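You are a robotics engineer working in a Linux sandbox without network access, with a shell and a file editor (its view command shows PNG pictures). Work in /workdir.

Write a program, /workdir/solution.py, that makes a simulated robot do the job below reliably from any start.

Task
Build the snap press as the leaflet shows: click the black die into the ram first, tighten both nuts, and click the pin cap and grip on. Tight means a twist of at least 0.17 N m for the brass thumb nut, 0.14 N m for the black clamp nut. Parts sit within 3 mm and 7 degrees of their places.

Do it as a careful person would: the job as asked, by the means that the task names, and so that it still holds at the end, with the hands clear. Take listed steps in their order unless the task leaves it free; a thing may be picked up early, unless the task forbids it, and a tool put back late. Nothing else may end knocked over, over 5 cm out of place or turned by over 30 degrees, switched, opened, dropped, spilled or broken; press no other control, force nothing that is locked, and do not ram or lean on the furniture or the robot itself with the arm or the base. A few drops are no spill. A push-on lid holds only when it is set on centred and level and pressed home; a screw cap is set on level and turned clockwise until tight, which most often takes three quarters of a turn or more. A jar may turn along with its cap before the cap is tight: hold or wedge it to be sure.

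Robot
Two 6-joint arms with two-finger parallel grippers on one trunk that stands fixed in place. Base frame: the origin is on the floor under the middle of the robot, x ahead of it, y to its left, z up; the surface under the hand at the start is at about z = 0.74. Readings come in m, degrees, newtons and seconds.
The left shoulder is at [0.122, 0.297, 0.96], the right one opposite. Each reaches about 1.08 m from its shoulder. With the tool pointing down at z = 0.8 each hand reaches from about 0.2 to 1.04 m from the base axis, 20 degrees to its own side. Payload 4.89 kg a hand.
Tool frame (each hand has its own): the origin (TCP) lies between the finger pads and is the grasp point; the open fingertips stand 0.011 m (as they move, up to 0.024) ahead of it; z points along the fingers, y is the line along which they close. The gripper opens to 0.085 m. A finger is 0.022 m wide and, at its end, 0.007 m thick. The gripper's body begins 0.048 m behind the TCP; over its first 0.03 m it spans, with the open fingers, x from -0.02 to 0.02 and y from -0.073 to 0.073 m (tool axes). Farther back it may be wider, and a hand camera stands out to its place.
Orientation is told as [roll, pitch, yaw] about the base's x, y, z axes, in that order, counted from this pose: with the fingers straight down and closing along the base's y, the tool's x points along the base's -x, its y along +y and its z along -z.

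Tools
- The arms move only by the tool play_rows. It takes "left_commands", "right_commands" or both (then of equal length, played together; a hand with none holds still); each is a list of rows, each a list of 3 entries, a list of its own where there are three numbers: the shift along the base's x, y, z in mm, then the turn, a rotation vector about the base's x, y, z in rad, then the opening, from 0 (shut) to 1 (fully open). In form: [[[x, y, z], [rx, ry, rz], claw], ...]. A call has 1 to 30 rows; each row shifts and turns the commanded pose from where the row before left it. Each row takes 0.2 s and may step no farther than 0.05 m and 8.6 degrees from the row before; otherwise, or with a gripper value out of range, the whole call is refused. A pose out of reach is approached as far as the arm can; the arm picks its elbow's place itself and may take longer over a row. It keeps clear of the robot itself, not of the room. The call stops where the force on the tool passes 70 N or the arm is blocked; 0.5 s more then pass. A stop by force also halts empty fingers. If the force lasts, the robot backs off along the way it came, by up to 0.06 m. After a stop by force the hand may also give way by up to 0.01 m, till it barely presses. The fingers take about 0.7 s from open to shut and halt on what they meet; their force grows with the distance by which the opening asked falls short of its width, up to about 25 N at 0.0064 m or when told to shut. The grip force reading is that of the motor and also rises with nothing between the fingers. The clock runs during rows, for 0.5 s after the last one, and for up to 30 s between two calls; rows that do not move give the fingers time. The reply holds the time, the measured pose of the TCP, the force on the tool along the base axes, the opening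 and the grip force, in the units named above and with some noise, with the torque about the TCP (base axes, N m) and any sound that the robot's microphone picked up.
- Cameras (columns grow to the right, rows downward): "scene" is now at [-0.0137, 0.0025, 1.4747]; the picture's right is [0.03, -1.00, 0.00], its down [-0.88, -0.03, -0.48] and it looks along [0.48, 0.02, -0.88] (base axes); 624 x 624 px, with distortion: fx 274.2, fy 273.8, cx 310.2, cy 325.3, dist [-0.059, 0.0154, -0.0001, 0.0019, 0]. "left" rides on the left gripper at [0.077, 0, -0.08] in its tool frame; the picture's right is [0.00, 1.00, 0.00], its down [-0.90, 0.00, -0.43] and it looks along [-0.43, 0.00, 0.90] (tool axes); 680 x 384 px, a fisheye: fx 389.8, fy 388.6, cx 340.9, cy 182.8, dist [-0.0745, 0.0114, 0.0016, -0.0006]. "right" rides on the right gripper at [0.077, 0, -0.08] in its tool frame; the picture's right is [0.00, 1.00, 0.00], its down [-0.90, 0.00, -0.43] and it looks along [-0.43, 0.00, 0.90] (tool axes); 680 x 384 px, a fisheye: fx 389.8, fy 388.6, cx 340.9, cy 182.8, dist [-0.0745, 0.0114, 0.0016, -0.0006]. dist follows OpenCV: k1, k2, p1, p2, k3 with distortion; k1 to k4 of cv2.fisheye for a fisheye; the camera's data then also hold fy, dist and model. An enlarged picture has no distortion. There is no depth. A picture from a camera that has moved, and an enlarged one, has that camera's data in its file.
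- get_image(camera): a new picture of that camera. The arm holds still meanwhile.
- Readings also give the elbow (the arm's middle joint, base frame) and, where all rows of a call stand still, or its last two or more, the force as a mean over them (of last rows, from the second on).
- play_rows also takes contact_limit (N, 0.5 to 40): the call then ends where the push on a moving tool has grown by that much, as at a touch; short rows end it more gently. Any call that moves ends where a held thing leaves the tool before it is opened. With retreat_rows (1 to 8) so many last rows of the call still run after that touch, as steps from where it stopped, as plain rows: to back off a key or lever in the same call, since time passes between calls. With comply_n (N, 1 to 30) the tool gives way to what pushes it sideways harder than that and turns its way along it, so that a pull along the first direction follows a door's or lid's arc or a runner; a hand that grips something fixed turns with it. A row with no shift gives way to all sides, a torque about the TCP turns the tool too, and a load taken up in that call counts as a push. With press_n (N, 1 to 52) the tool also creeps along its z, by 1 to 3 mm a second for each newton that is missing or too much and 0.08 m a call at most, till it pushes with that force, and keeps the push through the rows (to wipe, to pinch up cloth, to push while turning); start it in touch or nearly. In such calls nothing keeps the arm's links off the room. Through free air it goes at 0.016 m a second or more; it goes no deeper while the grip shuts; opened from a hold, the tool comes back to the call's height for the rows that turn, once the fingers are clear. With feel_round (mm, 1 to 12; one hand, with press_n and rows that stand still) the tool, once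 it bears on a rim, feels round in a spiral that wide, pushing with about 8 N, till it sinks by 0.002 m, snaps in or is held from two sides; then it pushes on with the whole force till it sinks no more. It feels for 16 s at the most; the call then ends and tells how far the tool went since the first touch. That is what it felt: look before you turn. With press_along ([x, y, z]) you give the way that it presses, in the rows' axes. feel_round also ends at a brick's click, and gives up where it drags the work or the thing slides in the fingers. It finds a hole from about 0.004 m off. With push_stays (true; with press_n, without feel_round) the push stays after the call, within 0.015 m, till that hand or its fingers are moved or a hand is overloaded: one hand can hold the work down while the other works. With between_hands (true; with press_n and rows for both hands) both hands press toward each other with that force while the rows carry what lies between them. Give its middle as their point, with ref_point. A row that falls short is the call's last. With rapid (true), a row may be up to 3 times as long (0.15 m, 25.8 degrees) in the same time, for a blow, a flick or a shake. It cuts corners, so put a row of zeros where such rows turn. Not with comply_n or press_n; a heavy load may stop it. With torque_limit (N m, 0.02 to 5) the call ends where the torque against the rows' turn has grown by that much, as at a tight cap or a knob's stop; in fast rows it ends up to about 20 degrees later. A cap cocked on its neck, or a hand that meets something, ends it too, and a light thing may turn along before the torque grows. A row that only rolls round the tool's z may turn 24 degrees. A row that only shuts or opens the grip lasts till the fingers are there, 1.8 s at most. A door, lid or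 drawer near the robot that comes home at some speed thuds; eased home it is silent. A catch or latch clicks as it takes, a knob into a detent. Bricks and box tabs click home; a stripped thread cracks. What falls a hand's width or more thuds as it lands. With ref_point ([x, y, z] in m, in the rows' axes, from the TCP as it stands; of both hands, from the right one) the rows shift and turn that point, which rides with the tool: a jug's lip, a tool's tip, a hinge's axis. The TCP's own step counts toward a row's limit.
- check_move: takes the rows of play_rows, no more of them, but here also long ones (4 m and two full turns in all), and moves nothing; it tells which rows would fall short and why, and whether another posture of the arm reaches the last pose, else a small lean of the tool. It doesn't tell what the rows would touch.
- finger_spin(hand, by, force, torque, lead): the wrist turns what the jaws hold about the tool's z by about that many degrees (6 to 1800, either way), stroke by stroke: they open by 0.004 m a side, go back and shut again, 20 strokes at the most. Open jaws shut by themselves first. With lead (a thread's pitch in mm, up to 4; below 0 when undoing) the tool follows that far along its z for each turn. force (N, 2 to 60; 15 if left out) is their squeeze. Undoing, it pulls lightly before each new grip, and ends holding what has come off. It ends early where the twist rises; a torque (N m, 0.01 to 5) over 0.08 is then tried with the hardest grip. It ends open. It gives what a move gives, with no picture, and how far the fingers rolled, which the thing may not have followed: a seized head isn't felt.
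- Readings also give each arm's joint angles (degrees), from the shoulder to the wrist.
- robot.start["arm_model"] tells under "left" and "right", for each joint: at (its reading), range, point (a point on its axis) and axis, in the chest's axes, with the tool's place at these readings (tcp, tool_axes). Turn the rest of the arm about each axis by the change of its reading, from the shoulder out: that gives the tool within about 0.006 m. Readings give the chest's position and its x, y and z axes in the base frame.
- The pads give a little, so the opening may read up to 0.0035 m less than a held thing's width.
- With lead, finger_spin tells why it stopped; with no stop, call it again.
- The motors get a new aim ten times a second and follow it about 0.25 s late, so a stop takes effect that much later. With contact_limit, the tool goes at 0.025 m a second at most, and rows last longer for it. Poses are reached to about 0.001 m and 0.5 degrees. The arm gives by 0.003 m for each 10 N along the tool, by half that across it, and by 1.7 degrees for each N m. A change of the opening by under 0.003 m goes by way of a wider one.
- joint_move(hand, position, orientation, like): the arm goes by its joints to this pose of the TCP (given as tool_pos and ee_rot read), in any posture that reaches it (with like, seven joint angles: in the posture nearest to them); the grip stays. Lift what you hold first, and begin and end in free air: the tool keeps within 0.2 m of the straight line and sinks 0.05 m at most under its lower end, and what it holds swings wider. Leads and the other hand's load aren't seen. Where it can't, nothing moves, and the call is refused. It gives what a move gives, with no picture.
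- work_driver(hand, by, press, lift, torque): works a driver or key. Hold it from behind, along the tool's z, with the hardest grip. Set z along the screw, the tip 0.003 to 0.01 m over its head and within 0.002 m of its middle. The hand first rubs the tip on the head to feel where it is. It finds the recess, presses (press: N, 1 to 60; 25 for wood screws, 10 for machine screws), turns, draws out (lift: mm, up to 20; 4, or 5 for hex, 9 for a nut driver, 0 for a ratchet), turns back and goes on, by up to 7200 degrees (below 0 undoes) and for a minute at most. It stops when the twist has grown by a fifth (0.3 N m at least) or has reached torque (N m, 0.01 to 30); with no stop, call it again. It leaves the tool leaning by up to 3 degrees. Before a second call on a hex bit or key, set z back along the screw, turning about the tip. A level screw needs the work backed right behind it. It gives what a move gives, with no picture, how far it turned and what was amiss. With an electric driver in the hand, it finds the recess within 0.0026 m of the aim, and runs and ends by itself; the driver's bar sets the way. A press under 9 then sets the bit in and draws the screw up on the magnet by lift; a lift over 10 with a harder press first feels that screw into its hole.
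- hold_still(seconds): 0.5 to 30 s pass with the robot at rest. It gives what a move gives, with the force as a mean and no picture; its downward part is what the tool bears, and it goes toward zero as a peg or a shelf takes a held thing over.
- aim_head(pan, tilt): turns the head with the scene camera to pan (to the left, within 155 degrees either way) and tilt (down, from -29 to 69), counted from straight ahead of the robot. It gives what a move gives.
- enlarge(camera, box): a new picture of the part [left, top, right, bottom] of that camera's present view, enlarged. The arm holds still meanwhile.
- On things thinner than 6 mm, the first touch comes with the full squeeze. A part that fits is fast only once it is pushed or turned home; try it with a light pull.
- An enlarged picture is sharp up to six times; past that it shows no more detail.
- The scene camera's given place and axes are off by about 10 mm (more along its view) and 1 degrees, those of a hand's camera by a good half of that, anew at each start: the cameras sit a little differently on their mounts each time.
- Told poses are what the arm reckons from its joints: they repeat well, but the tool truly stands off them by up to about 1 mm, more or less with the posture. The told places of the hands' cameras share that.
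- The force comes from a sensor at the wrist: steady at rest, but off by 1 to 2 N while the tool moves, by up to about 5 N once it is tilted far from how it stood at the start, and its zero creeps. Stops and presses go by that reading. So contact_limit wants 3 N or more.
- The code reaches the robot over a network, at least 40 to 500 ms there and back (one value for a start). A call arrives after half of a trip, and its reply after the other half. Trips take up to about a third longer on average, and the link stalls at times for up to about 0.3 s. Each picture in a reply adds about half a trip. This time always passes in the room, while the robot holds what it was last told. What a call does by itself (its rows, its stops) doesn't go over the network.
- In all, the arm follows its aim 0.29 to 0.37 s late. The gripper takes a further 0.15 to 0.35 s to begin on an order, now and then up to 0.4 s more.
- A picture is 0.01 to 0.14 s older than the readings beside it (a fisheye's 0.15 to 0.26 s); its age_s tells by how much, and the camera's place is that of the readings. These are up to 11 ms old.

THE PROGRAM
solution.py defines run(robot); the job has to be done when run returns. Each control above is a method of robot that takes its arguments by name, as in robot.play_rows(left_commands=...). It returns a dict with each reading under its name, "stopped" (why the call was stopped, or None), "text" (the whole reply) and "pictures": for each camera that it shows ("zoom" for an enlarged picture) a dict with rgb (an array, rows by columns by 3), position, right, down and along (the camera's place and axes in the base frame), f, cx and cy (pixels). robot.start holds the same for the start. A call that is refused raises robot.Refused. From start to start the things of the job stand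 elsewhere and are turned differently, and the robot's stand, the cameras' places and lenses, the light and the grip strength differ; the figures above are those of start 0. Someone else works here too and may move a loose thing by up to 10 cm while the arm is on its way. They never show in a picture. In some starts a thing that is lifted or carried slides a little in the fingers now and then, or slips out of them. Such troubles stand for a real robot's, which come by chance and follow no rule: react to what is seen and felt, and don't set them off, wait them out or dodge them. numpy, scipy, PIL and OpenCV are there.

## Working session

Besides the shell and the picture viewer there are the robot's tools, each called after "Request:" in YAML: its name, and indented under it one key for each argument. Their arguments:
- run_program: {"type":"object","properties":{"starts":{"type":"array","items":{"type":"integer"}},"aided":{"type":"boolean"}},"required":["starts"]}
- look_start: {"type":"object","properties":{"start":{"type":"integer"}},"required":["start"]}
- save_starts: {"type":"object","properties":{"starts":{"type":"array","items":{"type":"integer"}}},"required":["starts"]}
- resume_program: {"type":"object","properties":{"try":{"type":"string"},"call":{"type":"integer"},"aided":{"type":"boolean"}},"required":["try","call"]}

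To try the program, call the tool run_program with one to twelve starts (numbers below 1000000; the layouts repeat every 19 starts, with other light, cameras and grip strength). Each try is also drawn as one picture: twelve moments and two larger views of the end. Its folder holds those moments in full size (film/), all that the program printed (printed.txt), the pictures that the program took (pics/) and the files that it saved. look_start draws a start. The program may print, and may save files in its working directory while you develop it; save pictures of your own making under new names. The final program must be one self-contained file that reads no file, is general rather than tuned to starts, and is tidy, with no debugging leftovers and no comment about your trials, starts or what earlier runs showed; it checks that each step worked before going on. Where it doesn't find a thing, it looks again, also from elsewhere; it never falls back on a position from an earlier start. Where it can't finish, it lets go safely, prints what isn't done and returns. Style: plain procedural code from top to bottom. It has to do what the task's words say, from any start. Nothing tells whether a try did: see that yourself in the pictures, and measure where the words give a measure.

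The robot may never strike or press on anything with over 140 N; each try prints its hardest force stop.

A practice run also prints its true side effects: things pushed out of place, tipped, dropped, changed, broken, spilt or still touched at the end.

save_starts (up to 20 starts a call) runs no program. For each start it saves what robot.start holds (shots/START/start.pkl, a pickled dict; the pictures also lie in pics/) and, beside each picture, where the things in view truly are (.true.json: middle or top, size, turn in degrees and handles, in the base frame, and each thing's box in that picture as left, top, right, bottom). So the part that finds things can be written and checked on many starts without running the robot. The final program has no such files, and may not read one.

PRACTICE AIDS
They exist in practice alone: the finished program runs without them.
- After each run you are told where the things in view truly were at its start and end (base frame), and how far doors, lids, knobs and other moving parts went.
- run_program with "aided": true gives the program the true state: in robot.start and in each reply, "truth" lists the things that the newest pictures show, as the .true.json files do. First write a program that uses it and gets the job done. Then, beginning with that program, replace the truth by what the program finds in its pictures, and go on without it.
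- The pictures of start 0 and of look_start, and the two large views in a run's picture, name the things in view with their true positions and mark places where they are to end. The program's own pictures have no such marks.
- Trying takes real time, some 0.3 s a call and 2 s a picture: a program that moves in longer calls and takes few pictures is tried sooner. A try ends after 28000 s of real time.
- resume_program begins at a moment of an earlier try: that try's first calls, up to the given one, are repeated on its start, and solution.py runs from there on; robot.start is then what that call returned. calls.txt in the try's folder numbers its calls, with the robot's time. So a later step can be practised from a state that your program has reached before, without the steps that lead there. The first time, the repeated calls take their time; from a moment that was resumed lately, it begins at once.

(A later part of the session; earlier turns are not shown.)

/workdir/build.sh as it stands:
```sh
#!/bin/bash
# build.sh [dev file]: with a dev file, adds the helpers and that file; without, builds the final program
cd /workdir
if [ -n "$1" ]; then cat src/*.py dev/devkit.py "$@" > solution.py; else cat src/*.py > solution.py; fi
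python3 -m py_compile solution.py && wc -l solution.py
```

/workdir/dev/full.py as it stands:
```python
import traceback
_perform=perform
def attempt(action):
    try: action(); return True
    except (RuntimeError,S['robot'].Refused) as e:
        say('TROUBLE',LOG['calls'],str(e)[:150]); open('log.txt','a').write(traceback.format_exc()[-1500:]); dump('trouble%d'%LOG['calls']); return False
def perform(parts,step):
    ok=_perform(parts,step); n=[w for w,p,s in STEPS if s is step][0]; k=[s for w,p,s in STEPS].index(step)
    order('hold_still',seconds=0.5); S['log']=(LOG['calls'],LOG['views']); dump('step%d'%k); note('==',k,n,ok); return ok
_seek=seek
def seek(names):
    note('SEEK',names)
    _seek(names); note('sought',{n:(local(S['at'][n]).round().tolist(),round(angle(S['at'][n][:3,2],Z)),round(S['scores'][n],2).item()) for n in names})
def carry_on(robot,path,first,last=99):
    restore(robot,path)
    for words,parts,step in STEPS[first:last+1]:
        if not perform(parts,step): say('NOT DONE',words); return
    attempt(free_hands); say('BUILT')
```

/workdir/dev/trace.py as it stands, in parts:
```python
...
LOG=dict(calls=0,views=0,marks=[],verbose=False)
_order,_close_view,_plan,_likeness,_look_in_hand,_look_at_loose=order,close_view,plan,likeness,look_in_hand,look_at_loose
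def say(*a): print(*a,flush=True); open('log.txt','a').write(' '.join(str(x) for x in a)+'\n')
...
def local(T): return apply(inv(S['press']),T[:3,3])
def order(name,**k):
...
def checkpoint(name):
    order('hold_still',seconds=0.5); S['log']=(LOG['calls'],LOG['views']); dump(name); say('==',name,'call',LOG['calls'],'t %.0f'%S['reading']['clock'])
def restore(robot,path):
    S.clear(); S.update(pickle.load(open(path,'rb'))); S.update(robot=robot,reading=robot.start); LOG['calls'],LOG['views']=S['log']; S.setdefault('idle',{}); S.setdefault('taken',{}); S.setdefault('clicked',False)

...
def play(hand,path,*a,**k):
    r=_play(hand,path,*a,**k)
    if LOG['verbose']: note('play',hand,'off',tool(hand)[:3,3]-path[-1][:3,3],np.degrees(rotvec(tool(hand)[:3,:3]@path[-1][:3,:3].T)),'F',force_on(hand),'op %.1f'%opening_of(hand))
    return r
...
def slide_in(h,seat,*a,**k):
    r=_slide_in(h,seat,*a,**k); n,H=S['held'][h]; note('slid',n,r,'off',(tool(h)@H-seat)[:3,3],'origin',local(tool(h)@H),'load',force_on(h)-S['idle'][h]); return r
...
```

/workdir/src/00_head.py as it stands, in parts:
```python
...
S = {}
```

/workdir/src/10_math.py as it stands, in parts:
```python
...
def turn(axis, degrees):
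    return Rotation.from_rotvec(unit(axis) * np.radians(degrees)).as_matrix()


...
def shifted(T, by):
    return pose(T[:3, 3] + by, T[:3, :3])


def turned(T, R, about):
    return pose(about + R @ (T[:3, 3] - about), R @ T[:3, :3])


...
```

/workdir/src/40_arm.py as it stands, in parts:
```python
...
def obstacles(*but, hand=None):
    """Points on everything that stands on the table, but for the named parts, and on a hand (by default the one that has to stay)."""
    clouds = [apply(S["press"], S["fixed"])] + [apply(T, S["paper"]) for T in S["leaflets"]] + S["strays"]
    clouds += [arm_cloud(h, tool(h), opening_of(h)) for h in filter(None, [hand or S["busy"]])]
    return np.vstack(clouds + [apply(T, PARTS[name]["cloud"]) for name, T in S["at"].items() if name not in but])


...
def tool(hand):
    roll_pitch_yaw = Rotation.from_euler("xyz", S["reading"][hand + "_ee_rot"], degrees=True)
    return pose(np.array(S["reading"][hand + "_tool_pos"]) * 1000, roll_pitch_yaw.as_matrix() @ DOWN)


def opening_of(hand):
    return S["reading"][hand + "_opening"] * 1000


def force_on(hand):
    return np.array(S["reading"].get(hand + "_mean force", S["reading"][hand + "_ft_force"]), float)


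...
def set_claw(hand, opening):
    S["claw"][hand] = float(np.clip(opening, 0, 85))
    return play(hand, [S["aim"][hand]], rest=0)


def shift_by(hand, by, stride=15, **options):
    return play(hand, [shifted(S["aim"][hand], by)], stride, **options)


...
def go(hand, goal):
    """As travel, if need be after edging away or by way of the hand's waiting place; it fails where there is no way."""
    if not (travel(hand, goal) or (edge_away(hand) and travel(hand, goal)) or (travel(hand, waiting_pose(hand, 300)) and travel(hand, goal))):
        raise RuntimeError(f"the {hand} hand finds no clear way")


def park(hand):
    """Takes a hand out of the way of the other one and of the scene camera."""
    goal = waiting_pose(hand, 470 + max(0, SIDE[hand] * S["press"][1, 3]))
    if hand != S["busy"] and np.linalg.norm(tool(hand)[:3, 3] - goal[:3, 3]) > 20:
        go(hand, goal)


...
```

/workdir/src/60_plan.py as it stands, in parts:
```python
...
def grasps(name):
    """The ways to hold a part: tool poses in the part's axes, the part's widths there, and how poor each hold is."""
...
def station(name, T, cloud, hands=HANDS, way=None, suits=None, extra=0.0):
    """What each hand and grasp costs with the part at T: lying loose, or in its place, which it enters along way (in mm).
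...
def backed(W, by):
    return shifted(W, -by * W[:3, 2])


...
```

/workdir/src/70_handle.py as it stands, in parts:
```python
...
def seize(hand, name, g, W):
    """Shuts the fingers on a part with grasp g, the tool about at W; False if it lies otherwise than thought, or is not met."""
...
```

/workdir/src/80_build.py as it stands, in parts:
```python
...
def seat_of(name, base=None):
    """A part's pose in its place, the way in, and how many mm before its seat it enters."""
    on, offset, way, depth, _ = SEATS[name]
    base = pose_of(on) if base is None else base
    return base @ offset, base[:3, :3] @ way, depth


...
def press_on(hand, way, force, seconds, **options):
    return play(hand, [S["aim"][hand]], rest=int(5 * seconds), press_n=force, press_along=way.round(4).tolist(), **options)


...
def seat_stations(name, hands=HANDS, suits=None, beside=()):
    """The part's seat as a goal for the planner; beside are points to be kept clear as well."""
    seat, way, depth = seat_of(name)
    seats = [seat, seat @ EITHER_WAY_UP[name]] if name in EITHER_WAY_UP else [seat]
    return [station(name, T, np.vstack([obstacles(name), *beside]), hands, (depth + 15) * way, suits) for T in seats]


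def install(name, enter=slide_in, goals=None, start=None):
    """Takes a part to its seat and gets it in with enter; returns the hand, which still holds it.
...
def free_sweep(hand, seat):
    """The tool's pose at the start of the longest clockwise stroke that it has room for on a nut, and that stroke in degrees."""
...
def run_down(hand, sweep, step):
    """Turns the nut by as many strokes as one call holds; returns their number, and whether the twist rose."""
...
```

```bash
cd /workdir && grep "== 3" runs/027_start12/log.txt; cat > dev/e1.py <<'E'
def run(robot):
    restore(robot,'/workdir/runs/027_start12/step3.state')
    name,pitch='thumb nut',1.0
    enter = lambda hand, seat, way, depth: slide_in(hand, seat, way, depth, 5, depth - 2, False)
    h = hand = install(name, enter, lambda: seat_stations(name, suits=axial), lambda hand, seat: free_sweep(hand, seat)[0])
    seat, top = seat_of(name)[0], tool(hand)
    sweep = min(free_sweep(hand, seat)[1], 108)
    length, turns = (top @ S["held"][hand][1] - seat)[2, 3], 0
    for _ in range(60):
        strokes, risen = run_down(hand, sweep, 22 if (turns + 1.3) * pitch < length else 7)
        turns += strokes * sweep / 360
        play(hand, [shifted(top, -min(turns * pitch, length) * Z)], rest=0)
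        if risen: break
    top=S['aim'][h]; checkpoint('down')
    M=lambda r:r[h+'_torque'][2]
    def yaw():
        r=order('enlarge',camera=h,box=[200,50,480,330]); return [int(t['yaw']) for t in r['truth'] if 'thumb' in t['name']][0]
    def side(tag,step,n,until=9):
        W=top if step>0 else turned(top,turn(Z,-33),top[:3,3])
        set_claw(h,30); play(h,[W],stride=5,rest=2); z=np.mean([M(order('hold_still',seconds=0.5)) for _ in range(3)]); out=[yaw()]; set_claw(h,0)
        for i in range(1,n+1):
            m=M(play(h,[turned(W,turn(Z,-step*i),W[:3,3])],rest=0))-z; out.append('%d:%d'%(round(100*m),yaw()))
            if m>until: break
        set_claw(h,30); say(tag,*out)
    def press(F):
        play(h,[shifted(S['aim'][h],16*Z),shifted(top,16*Z)],stride=5,rest=2); set_claw(h,9); z=M(order('hold_still',seconds=0.5)); out=[yaw()]
        play(h,[shifted(top,4*Z)],stride=1,contact_limit=5,rest=0); W=S['aim'][h]
        press_on(h,-Z,F,2)
        for i in range(9):
            r=play(h,[turned(S['aim'][h],turn(Z,-3),W[:3,3])],twist=2.1,rest=0,press_n=F); out.append('%d:%d'%(round(100*(M(r)-z)),yaw()))
        say('press',F,*out); play(h,[shifted(S['aim'][h],16*Z),shifted(top,16*Z)],stride=5)
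    side('tighten',2,16); side('loosen',-2,16); side('loosen',-4,3); side('snug',2,17,0.1); press(25); press(40); side('tighten',2,8); side('loosen',-2,8)
E
./build.sh dev/trace.py dev/full.py dev/e1.py
```

```text
  [112 203s] == 3 lay the edge guide over the studs True
2100 solution.py
```

Request:
resume_program:
  try: "027_start12"
  call: 112
  aided: true

```text
start 12: the program ran to its end; ended at 605 s after 276 calls; force stops 0; side effects: none; picture: runs/031_start12/film.png
truly, at the start (base frame, m): brass die middle [0.528, 0.069, 0.761], turned -43.0 degrees; edge guide middle [0.336, -0.008, 0.76], turned 119.0 degrees; press head middle [0.555, 0.212, 0.796], turned 124.0 degrees; return spring middle [0.509, 0.376, 0.763], turned 155.0 degrees; ram middle [0.616, 0.373, 0.785], turned 135.0 degrees; press lever middle [0.607, -0.232, 0.771], turned 0.0 degrees; pivot pin middle [0.507, -0.253, 0.767], turned -103.0 degrees; brass thumb nut middle [0.634, -0.359, 0.757], turned -168.0 degrees; black clamp nut middle [0.45, -0.289, 0.757], turned -152.0 degrees; black die middle [0.587, 0.309, 0.761], turned 136.0 degrees; lever grip middle [0.488, -0.414, 0.779], turned 157.0 degrees; pin cap middle [0.429, -0.428, 0.757], turned -21.0 degrees; press frame middle [0.537, -0.05, 0.809], turned -90.0 degrees; snap press leaflet middle [0.782, -0.08, 0.873], turned -91.0 degrees; snap press kit board middle [0.507, -0.05, 0.755], turned -90.0 degrees
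truly, at the end (base frame, m): brass die middle [0.489, -0.049, 0.779], turned -45.0 degrees; edge guide middle [0.53, -0.049, 0.779], turned -90.0 degrees; press head middle [0.556, 0.212, 0.796], turned 124.0 degrees; return spring middle [0.51, 0.376, 0.763], turned 155.0 degrees; ram middle [0.617, 0.374, 0.785], turned 135.0 degrees; press lever middle [0.608, -0.232, 0.771], turned 0.0 degrees; pivot pin middle [0.508, -0.253, 0.767], turned -103.0 degrees; brass thumb nut middle [0.532, -0.092, 0.778], turned -71.0 degrees; black clamp nut middle [0.451, -0.289, 0.757], turned -152.0 degrees; black die middle [0.617, 0.374, 0.825], turned 126.0 degrees; lever grip middle [0.489, -0.414, 0.779], turned 157.0 degrees; pin cap middle [0.43, -0.428, 0.757], turned -21.0 degrees; press frame middle [0.539, -0.05, 0.809], turned -90.0 degrees; snap press kit board middle [0.508, -0.05, 0.755], turned -90.0 degrees; snap press leaflet middle [0.782, -0.08, 0.873], turned -91.0 degrees
== down call 162 t 427
tighten -64 10:-66 7:-68 10:-70 12:-72 11:-74 15:-76 9:-78 20:-79 28:-81 21:-82 22:-82 23:-83 20:-83 25:-83 20:-84 28:-84
loosen -84 -25:-84 -24:-82 -18:-80 -13:-78 -16:-76 -12:-74 -14:-72 -11:-70 -9:-68 -5:-66 -7:-64 -5:-62 -6:-60 -5:-58 -4:-56 -4:-54
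loosen -54 0:-50 0:-46 -2:-42
snug -42 2:-44 2:-46 1:-48 2:-50 4:-52 2:-54 4:-56 5:-58 6:-60 6:-62 8:-64 6:-66 11:-68
press 25 -68 19:-71 16:-71 21:-72 20:-72 21:-72 -5:-72 18:-73 18:-73 18:-73
press 40 -73 25:-74 10:-75 28:-76 24:-76 22:-76 20:-76 25:-76 20:-77 17:-77
tighten -77 56:-77 56:-78 48:-78 50:-79 45:-79 51:-79 50:-79 45:-79
loosen -79 -65:-79 -73:-79 -78:-78 -68:-78 -79:-77 -66:-75 -68:-73 -69:-71
```

```bash
cd /workdir && cat > dev/e1.py <<'E'
def run(robot):
    restore(robot,'/workdir/runs/031_start12/down.state')
    h='right'; top=S['aim'][h]
    M=lambda r:r[h+'_torque'][2]
    def yaw():
        r=order('enlarge',camera=h,box=[200,50,480,330]); return [int(t['yaw']) for t in r['truth'] if 'thumb' in t['name']][0]
    def side(tag,step,n,until=9):
        W=top if step>0 else turned(top,turn(Z,-33),top[:3,3])
        set_claw(h,30); play(h,[shifted(W,(S['aim'][h]-W)[2,3]*Z),W],stride=8,rest=2); z=np.mean([M(order('hold_still',seconds=0.5)) for _ in range(3)]); out=[yaw()]; set_claw(h,0)
        for i in range(1,n+1):
            m=M(play(h,[turned(W,turn(Z,-step*i),W[:3,3])],rest=0))-z; out.append('%d:%d'%(round(100*m),yaw()))
            if m>until: break
        set_claw(h,30); say(tag,*out)
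    def press(F,op,tw=2,by=30,stiff=False):
        play(h,[shifted(S['aim'][h],(top[2,3]+16-S['aim'][h][2,3])*Z),shifted(top,16*Z)],stride=8,rest=2); set_claw(h,op); z=M(order('hold_still',seconds=0.5)); out=[yaw()]; f0=force_on(h)
        play(h,[shifted(top,4*Z)],stride=1,contact_limit=5,rest=0); W=S['aim'][h]
        if stiff:
            for _ in range(4): shift_by(h,-Z*0.3*(F-(force_on(h)-f0)[2]),3,rest=2)
        else: press_on(h,-Z,F,2)
        out.append('F%.0f'%(force_on(h)-f0)[2])
        for i in range(2):
            r=play(h,[turned(S['aim'][h],turn(Z,-by/2),S['aim'][h][:3,3])],twist=tw,rest=0,**({} if stiff else dict(press_n=F))); out.append('%d:%d F%.0f'%(round(100*(M(r)-z)),yaw(),(force_on(h)-f0)[2]))
        say('press',F,op,tw,stiff,*out,'op',opening_of(h),local(tool(h))); shift_by(h,32*Z,8,rest=3); S['aim'][h]=tool(h)
    for a in ((52,9),(52,17),(52,14,7),(60,14,2,30,True),(52,19.5)):
        press(*a); side('loosen',-3,5)
E
./build.sh dev/trace.py dev/full.py dev/e1.py
```

```text
2093 solution.py
```

Request:
resume_program:
  try: "031_start12"
  call: 162
  aided: true

```text
start 12: the program ran to its end; ended at 588 s after 148 calls; force stops 0; side effects: none; picture: runs/032_start12/film.png
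truly, at the start (base frame, m): brass die middle [0.528, 0.069, 0.761], turned -43.0 degrees; edge guide middle [0.336, -0.008, 0.76], turned 119.0 degrees; press head middle [0.555, 0.212, 0.796], turned 124.0 degrees; return spring middle [0.509, 0.376, 0.763], turned 155.0 degrees; ram middle [0.616, 0.373, 0.785], turned 135.0 degrees; press lever middle [0.607, -0.232, 0.771], turned 0.0 degrees; pivot pin middle [0.507, -0.253, 0.767], turned -103.0 degrees; brass thumb nut middle [0.634, -0.359, 0.757], turned -168.0 degrees; black clamp nut middle [0.45, -0.289, 0.757], turned -152.0 degrees; black die middle [0.587, 0.309, 0.761], turned 136.0 degrees; lever grip middle [0.488, -0.414, 0.779], turned 157.0 degrees; pin cap middle [0.429, -0.428, 0.757], turned -21.0 degrees; press frame middle [0.537, -0.05, 0.809], turned -90.0 degrees; snap press leaflet middle [0.782, -0.08, 0.873], turned -91.0 degrees; snap press kit board middle [0.507, -0.05, 0.755], turned -90.0 degrees
truly, at the end (base frame, m): brass die middle [0.489, -0.049, 0.779], turned -45.0 degrees; edge guide middle [0.53, -0.049, 0.779], turned -90.0 degrees; press head middle [0.556, 0.212, 0.796], turned 124.0 degrees; return spring middle [0.51, 0.376, 0.763], turned 155.0 degrees; ram middle [0.617, 0.374, 0.785], turned 135.0 degrees; press lever middle [0.608, -0.232, 0.771], turned 0.0 degrees; pivot pin middle [0.508, -0.253, 0.767], turned -103.0 degrees; brass thumb nut middle [0.532, -0.092, 0.778], turned -52.0 degrees; black clamp nut middle [0.451, -0.289, 0.757], turned -152.0 degrees; black die middle [0.617, 0.374, 0.825], turned 126.0 degrees; lever grip middle [0.489, -0.414, 0.779], turned 157.0 degrees; pin cap middle [0.43, -0.428, 0.757], turned -21.0 degrees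; press frame middle [0.539, -0.05, 0.809], turned -90.0 degrees; snap press kit board middle [0.508, -0.05, 0.755], turned -90.0 degrees; snap press leaflet middle [0.782, -0.08, 0.873], turned -91.0 degrees
press 52 9 2 False -58 F43 38:-72 F53 37:-73 F51 op 10.3 [ -5.49 -40.88  61.08]
loosen -73 -14:-70 -13:-67 -4:-64 -7:-61 -5:-58
press 52 17 2 False -58 F43 14:-67 F52 29:-68 F53 op 18.700000000000003 [ -3.89 -41.28  60.38]
loosen -68 -11:-65 -8:-62 -5:-59 -6:-56 -5:-53
press 52 14 7 False -53 F44 23:-68 F52 34:-75 F53 op 15.100000000000001 [ -6.69 -41.29  60.98]
loosen -75 -21:-73 -12:-70 -12:-67 -9:-64 -8:-61
press 60 14 2 True -61 F58 30:-72 F58 38:-74 F57 op 16.1 [ -4.89 -41.58  60.88]
loosen -74 -17:-72 -15:-69 -7:-66 -6:-63 -5:-60
press 52 19.5 2 False -60 F36 59:-66 F54 64:-66 F53 op 23.599999999999998 [ -7.19 -40.89  43.88]
loosen -66 -6:-64 -5:-61 -4:-58 -4:-55 -4:-52
```

```bash
cd /workdir && cat > dev/e1.py <<'E'
def run(robot):
    restore(robot,'/workdir/runs/027_start3/trouble273.state'); LOG['calls']=273
    h='right'
    top=backed(S['aim'][h],-45); play(h,[top],stride=10,rest=3)
    def axial_(h,W,tag,way,n=10,step=0.8,wide=30,ops=False):
        set_claw(h,wide); play(h,[W],rest=2); f0=force_on(h); set_claw(h,0); out=[]
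        for i in range(1,n+1):
            r=play(h,[shifted(W,i*step*way)],rest=0); out.append('%.0f'%-((force_on(h)-f0)@way)+('/%.1f'%opening_of(h) if ops else ''))
        say(tag,r[h+'_grip_force'],*out); set_claw(h,wide); play(h,[W])
    axial_(h,top,'lateral',top[:3,1],9,0.6,ops=True)
    axial_(h,top,'down',-Z,8)
    axial_(h,top,'up',Z,8)
    axial_(h,top,'down from wide',-Z,8,wide=42)
    play(h,[shifted(top,60*Z)],stride=20)
    for hand,name in (('right','clamp nut'),('right','grip'),('left','spring'),('left','head')):
        G,w,c=grasps(name); st=station(name,S['at'][name],obstacles(name),[hand]); hh,g,W,_,_=_plan(name,[st],[hand])
        if seize(hand,name,g,W):
            W=S['aim'][hand]; S['at'][name]=tool(hand)@S['held'][hand][1]; S['held'][hand]=None
            axial_(hand,shifted(W,3*Z),hand+' '+name,-Z,10,0.9,w[g]+10); S['width'][hand]=0; play(hand,[backed(W,70)],stride=20)
    park('right'); W=turned(top,turn(Z,-15),top[:3,3]); S['claw']['left']=30; go('left',shifted(W,60*Z)); play('left',[W],stride=8,contact_limit=5)
    axial_('left',W,'left thumb',-Z,8); play('left',[shifted(W,60*Z)],stride=20)
E
./build.sh dev/trace.py dev/full.py dev/e1.py
```

```text
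2089 solution.py
```

Request:
resume_program:
  try: "027_start3"
  call: 273

```text
start 3: the program ran to its end; ended at 761 s after 162 calls; force stops 0; side effects: none; picture: runs/033_start3/film.png
truly, at the start (base frame, m): brass die middle [0.418, -0.193, 0.761], turned -65.0 degrees; edge guide middle [0.59, 0.311, 0.763], turned -151.0 degrees; press head middle [0.492, 0.198, 0.796], turned -99.0 degrees; return spring middle [0.499, 0.293, 0.763], turned 111.0 degrees; ram middle [0.265, 0.12, 0.776], turned 21.0 degrees; press lever middle [0.557, -0.282, 0.771], turned 0.0 degrees; pivot pin middle [0.457, -0.303, 0.767], turned -101.0 degrees; brass thumb nut middle [0.473, -0.499, 0.757], turned -143.0 degrees; black clamp nut middle [0.58, -0.449, 0.757], turned 45.0 degrees; black die middle [0.286, -0.182, 0.752], turned -150.0 degrees; lever grip middle [0.266, -0.254, 0.77], turned 109.0 degrees; pin cap middle [0.356, -0.136, 0.757], turned -94.0 degrees; snap press leaflet middle [0.733, -0.14, 0.873], turned -96.0 degrees; press frame middle [0.487, -0.1, 0.809], turned -90.0 degrees; snap press kit board middle [0.457, -0.1, 0.755], turned -90.0 degrees
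truly, at the end (base frame, m): brass die middle [0.437, -0.1, 0.779], turned -50.0 degrees; edge guide middle [0.477, -0.1, 0.779], turned -90.0 degrees; press head middle [0.492, 0.198, 0.796], turned -99.0 degrees; return spring middle [0.499, 0.294, 0.763], turned 103.0 degrees; ram middle [0.265, 0.119, 0.776], turned 21.0 degrees; press lever middle [0.557, -0.282, 0.771], turned 0.0 degrees; pivot pin middle [0.457, -0.303, 0.767], turned -103.0 degrees; brass thumb nut middle [0.48, -0.142, 0.778], turned -82.0 degrees; black clamp nut middle [0.58, -0.449, 0.757], turned 44.0 degrees; black die middle [0.265, 0.119, 0.816], turned -94.0 degrees; lever grip middle [0.266, -0.253, 0.77], turned 108.0 degrees; pin cap middle [0.356, -0.136, 0.757], turned -94.0 degrees; press frame middle [0.487, -0.1, 0.809], turned -90.0 degrees; snap press kit board middle [0.457, -0.1, 0.755], turned -90.0 degrees; snap press leaflet middle [0.733, -0.14, 0.873], turned -96.0 degrees
lateral 22.4 2/24.1 2/24.1 7/24.1 6/24.1 10/24.1 9/24.1 11/24.1 14/24.1 13/24.1
down 23.0 2 5 8 7 10 10 10 10
up 22.3 2 3 6 8 8 11 11 12
down from wide 22.9 -0 2 6 8 10 10 10 10
right clamp nut 22.8 2 5 7 10 10 13 13 14 13 14
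right grip 22.6 4 7 11 15 17 19 19 20 21 21
left spring 23.1 3 5 8 8 10 10 10 12 15 17
left head 22.7 3 6 8 11 14 13 14 15 15 14
left thumb 22.0 3 4 7 6 9 10 10 10
```

```bash
cd /workdir && ls && ls src dev runs | head -120 && wc -l src/*.py dev/*.py && cat build.sh
```

```text
D
G
__pycache__
build.sh
dev
mont.py
pics
runs
shots
solution.py
src
start0
tab.py
dev:
all.py
devkit.py
dims.py
e1.py
ed.py
full.py
gather.py
last.sh
lib0.py
m1.py
m2.py
m3.py
m4.py
meas.py
show.py
t1.py
t10.py
t11.py
t2.py
t3.py
t4.py
t5.py
t6.py
t7.py
t8.py
t9.py
trace.py
u1.py
u10.py
u11.py
u12.py
u2.py
u3.py
u4.py
u5.py
u6.py
u7.py
u8.py
u9.py
v0.py
w1.py
w2.py
w3.py
w4.py

runs:
002_start0
003_start0
004_start0
005_start0
005_start10
005_start4
006_start0
007_start0
007_start4
008_start1
008_start10
008_start2
008_start3
008_start5
008_start6
008_start7
008_start8
008_start9
009_start11
009_start12
009_start13
009_start14
009_start15
009_start16
009_start17
009_start18
010_start12
010_start7
011_start12
012_start12
013_start12
014_start12
015_start12
016_start12
017_start12
018_start12
019_start12
020_start12
021_start12
022_start12
023_start12
024_start12
025_start12
026_start12
027_start12
027_start14
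027_start3
027_start8
028_start3
029_start3
030_start3
031_start12
032_start12
033_start3

src:
00_head.py
10_math.py
20_mesh.py
25_parts.py
30_vision.py
40_arm.py
50_survey.py
55_find.py
60_plan.py
70_handle.py
80_build.py
90_run.py
    25 src/00_head.py
    68 src/10_math.py
    74 src/20_mesh.py
   132 src/25_parts.py
   234 src/30_vision.py
   340 src/40_arm.py
   100 src/50_survey.py
   225 src/55_find.py
   164 src/60_plan.py
   199 src/70_handle.py
   307 src/80_build.py
    64 src/90_run.py
     2 dev/all.py
    37 dev/devkit.py
    46 dev/dims.py
    21 dev/e1.py
     2 dev/ed.py
    18 dev/full.py
    24 dev/gather.py
    43 dev/lib0.py
     9 dev/m1.py
     6 dev/m2.py
     5 dev/m3.py
     6 dev/m4.py
    24 dev/meas.py
     8 dev/show.py
    10 dev/t1.py
     6 dev/t10.py
     8 dev/t11.py
    59 dev/t2.py
    31 dev/t3.py
    36 dev/t4.py
    10 dev/t5.py
     9 dev/t6.py
    18 dev/t7.py
    37 dev/t8.py
    17 dev/t9.py
    81 dev/trace.py
     9 dev/u1.py
    14 dev/u10.py
    13 dev/u11.py
     5 dev/u12.py
     8 dev/u2.py
    14 dev/u3.py
     6 dev/u4.py
    22 dev/u5.py
    21 dev/u6.py
     7 dev/u7.py
    16 dev/u8.py
    17 dev/u9.py
    37 dev/v0.py
    10 dev/w1.py
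    19 dev/w2.py
     9 dev/w3.py
    15 dev/w4.py
  2747 total
#!/bin/bash
# build.sh [dev file]: with a dev file, adds the helpers and that file; without, builds the final program
cd /workdir
if [ -n "$1" ]; then cat src/*.py dev/devkit.py "$@" > solution.py; else cat src/*.py > solution.py; fi
python3 -m py_compile solution.py && wc -l solution.py
```

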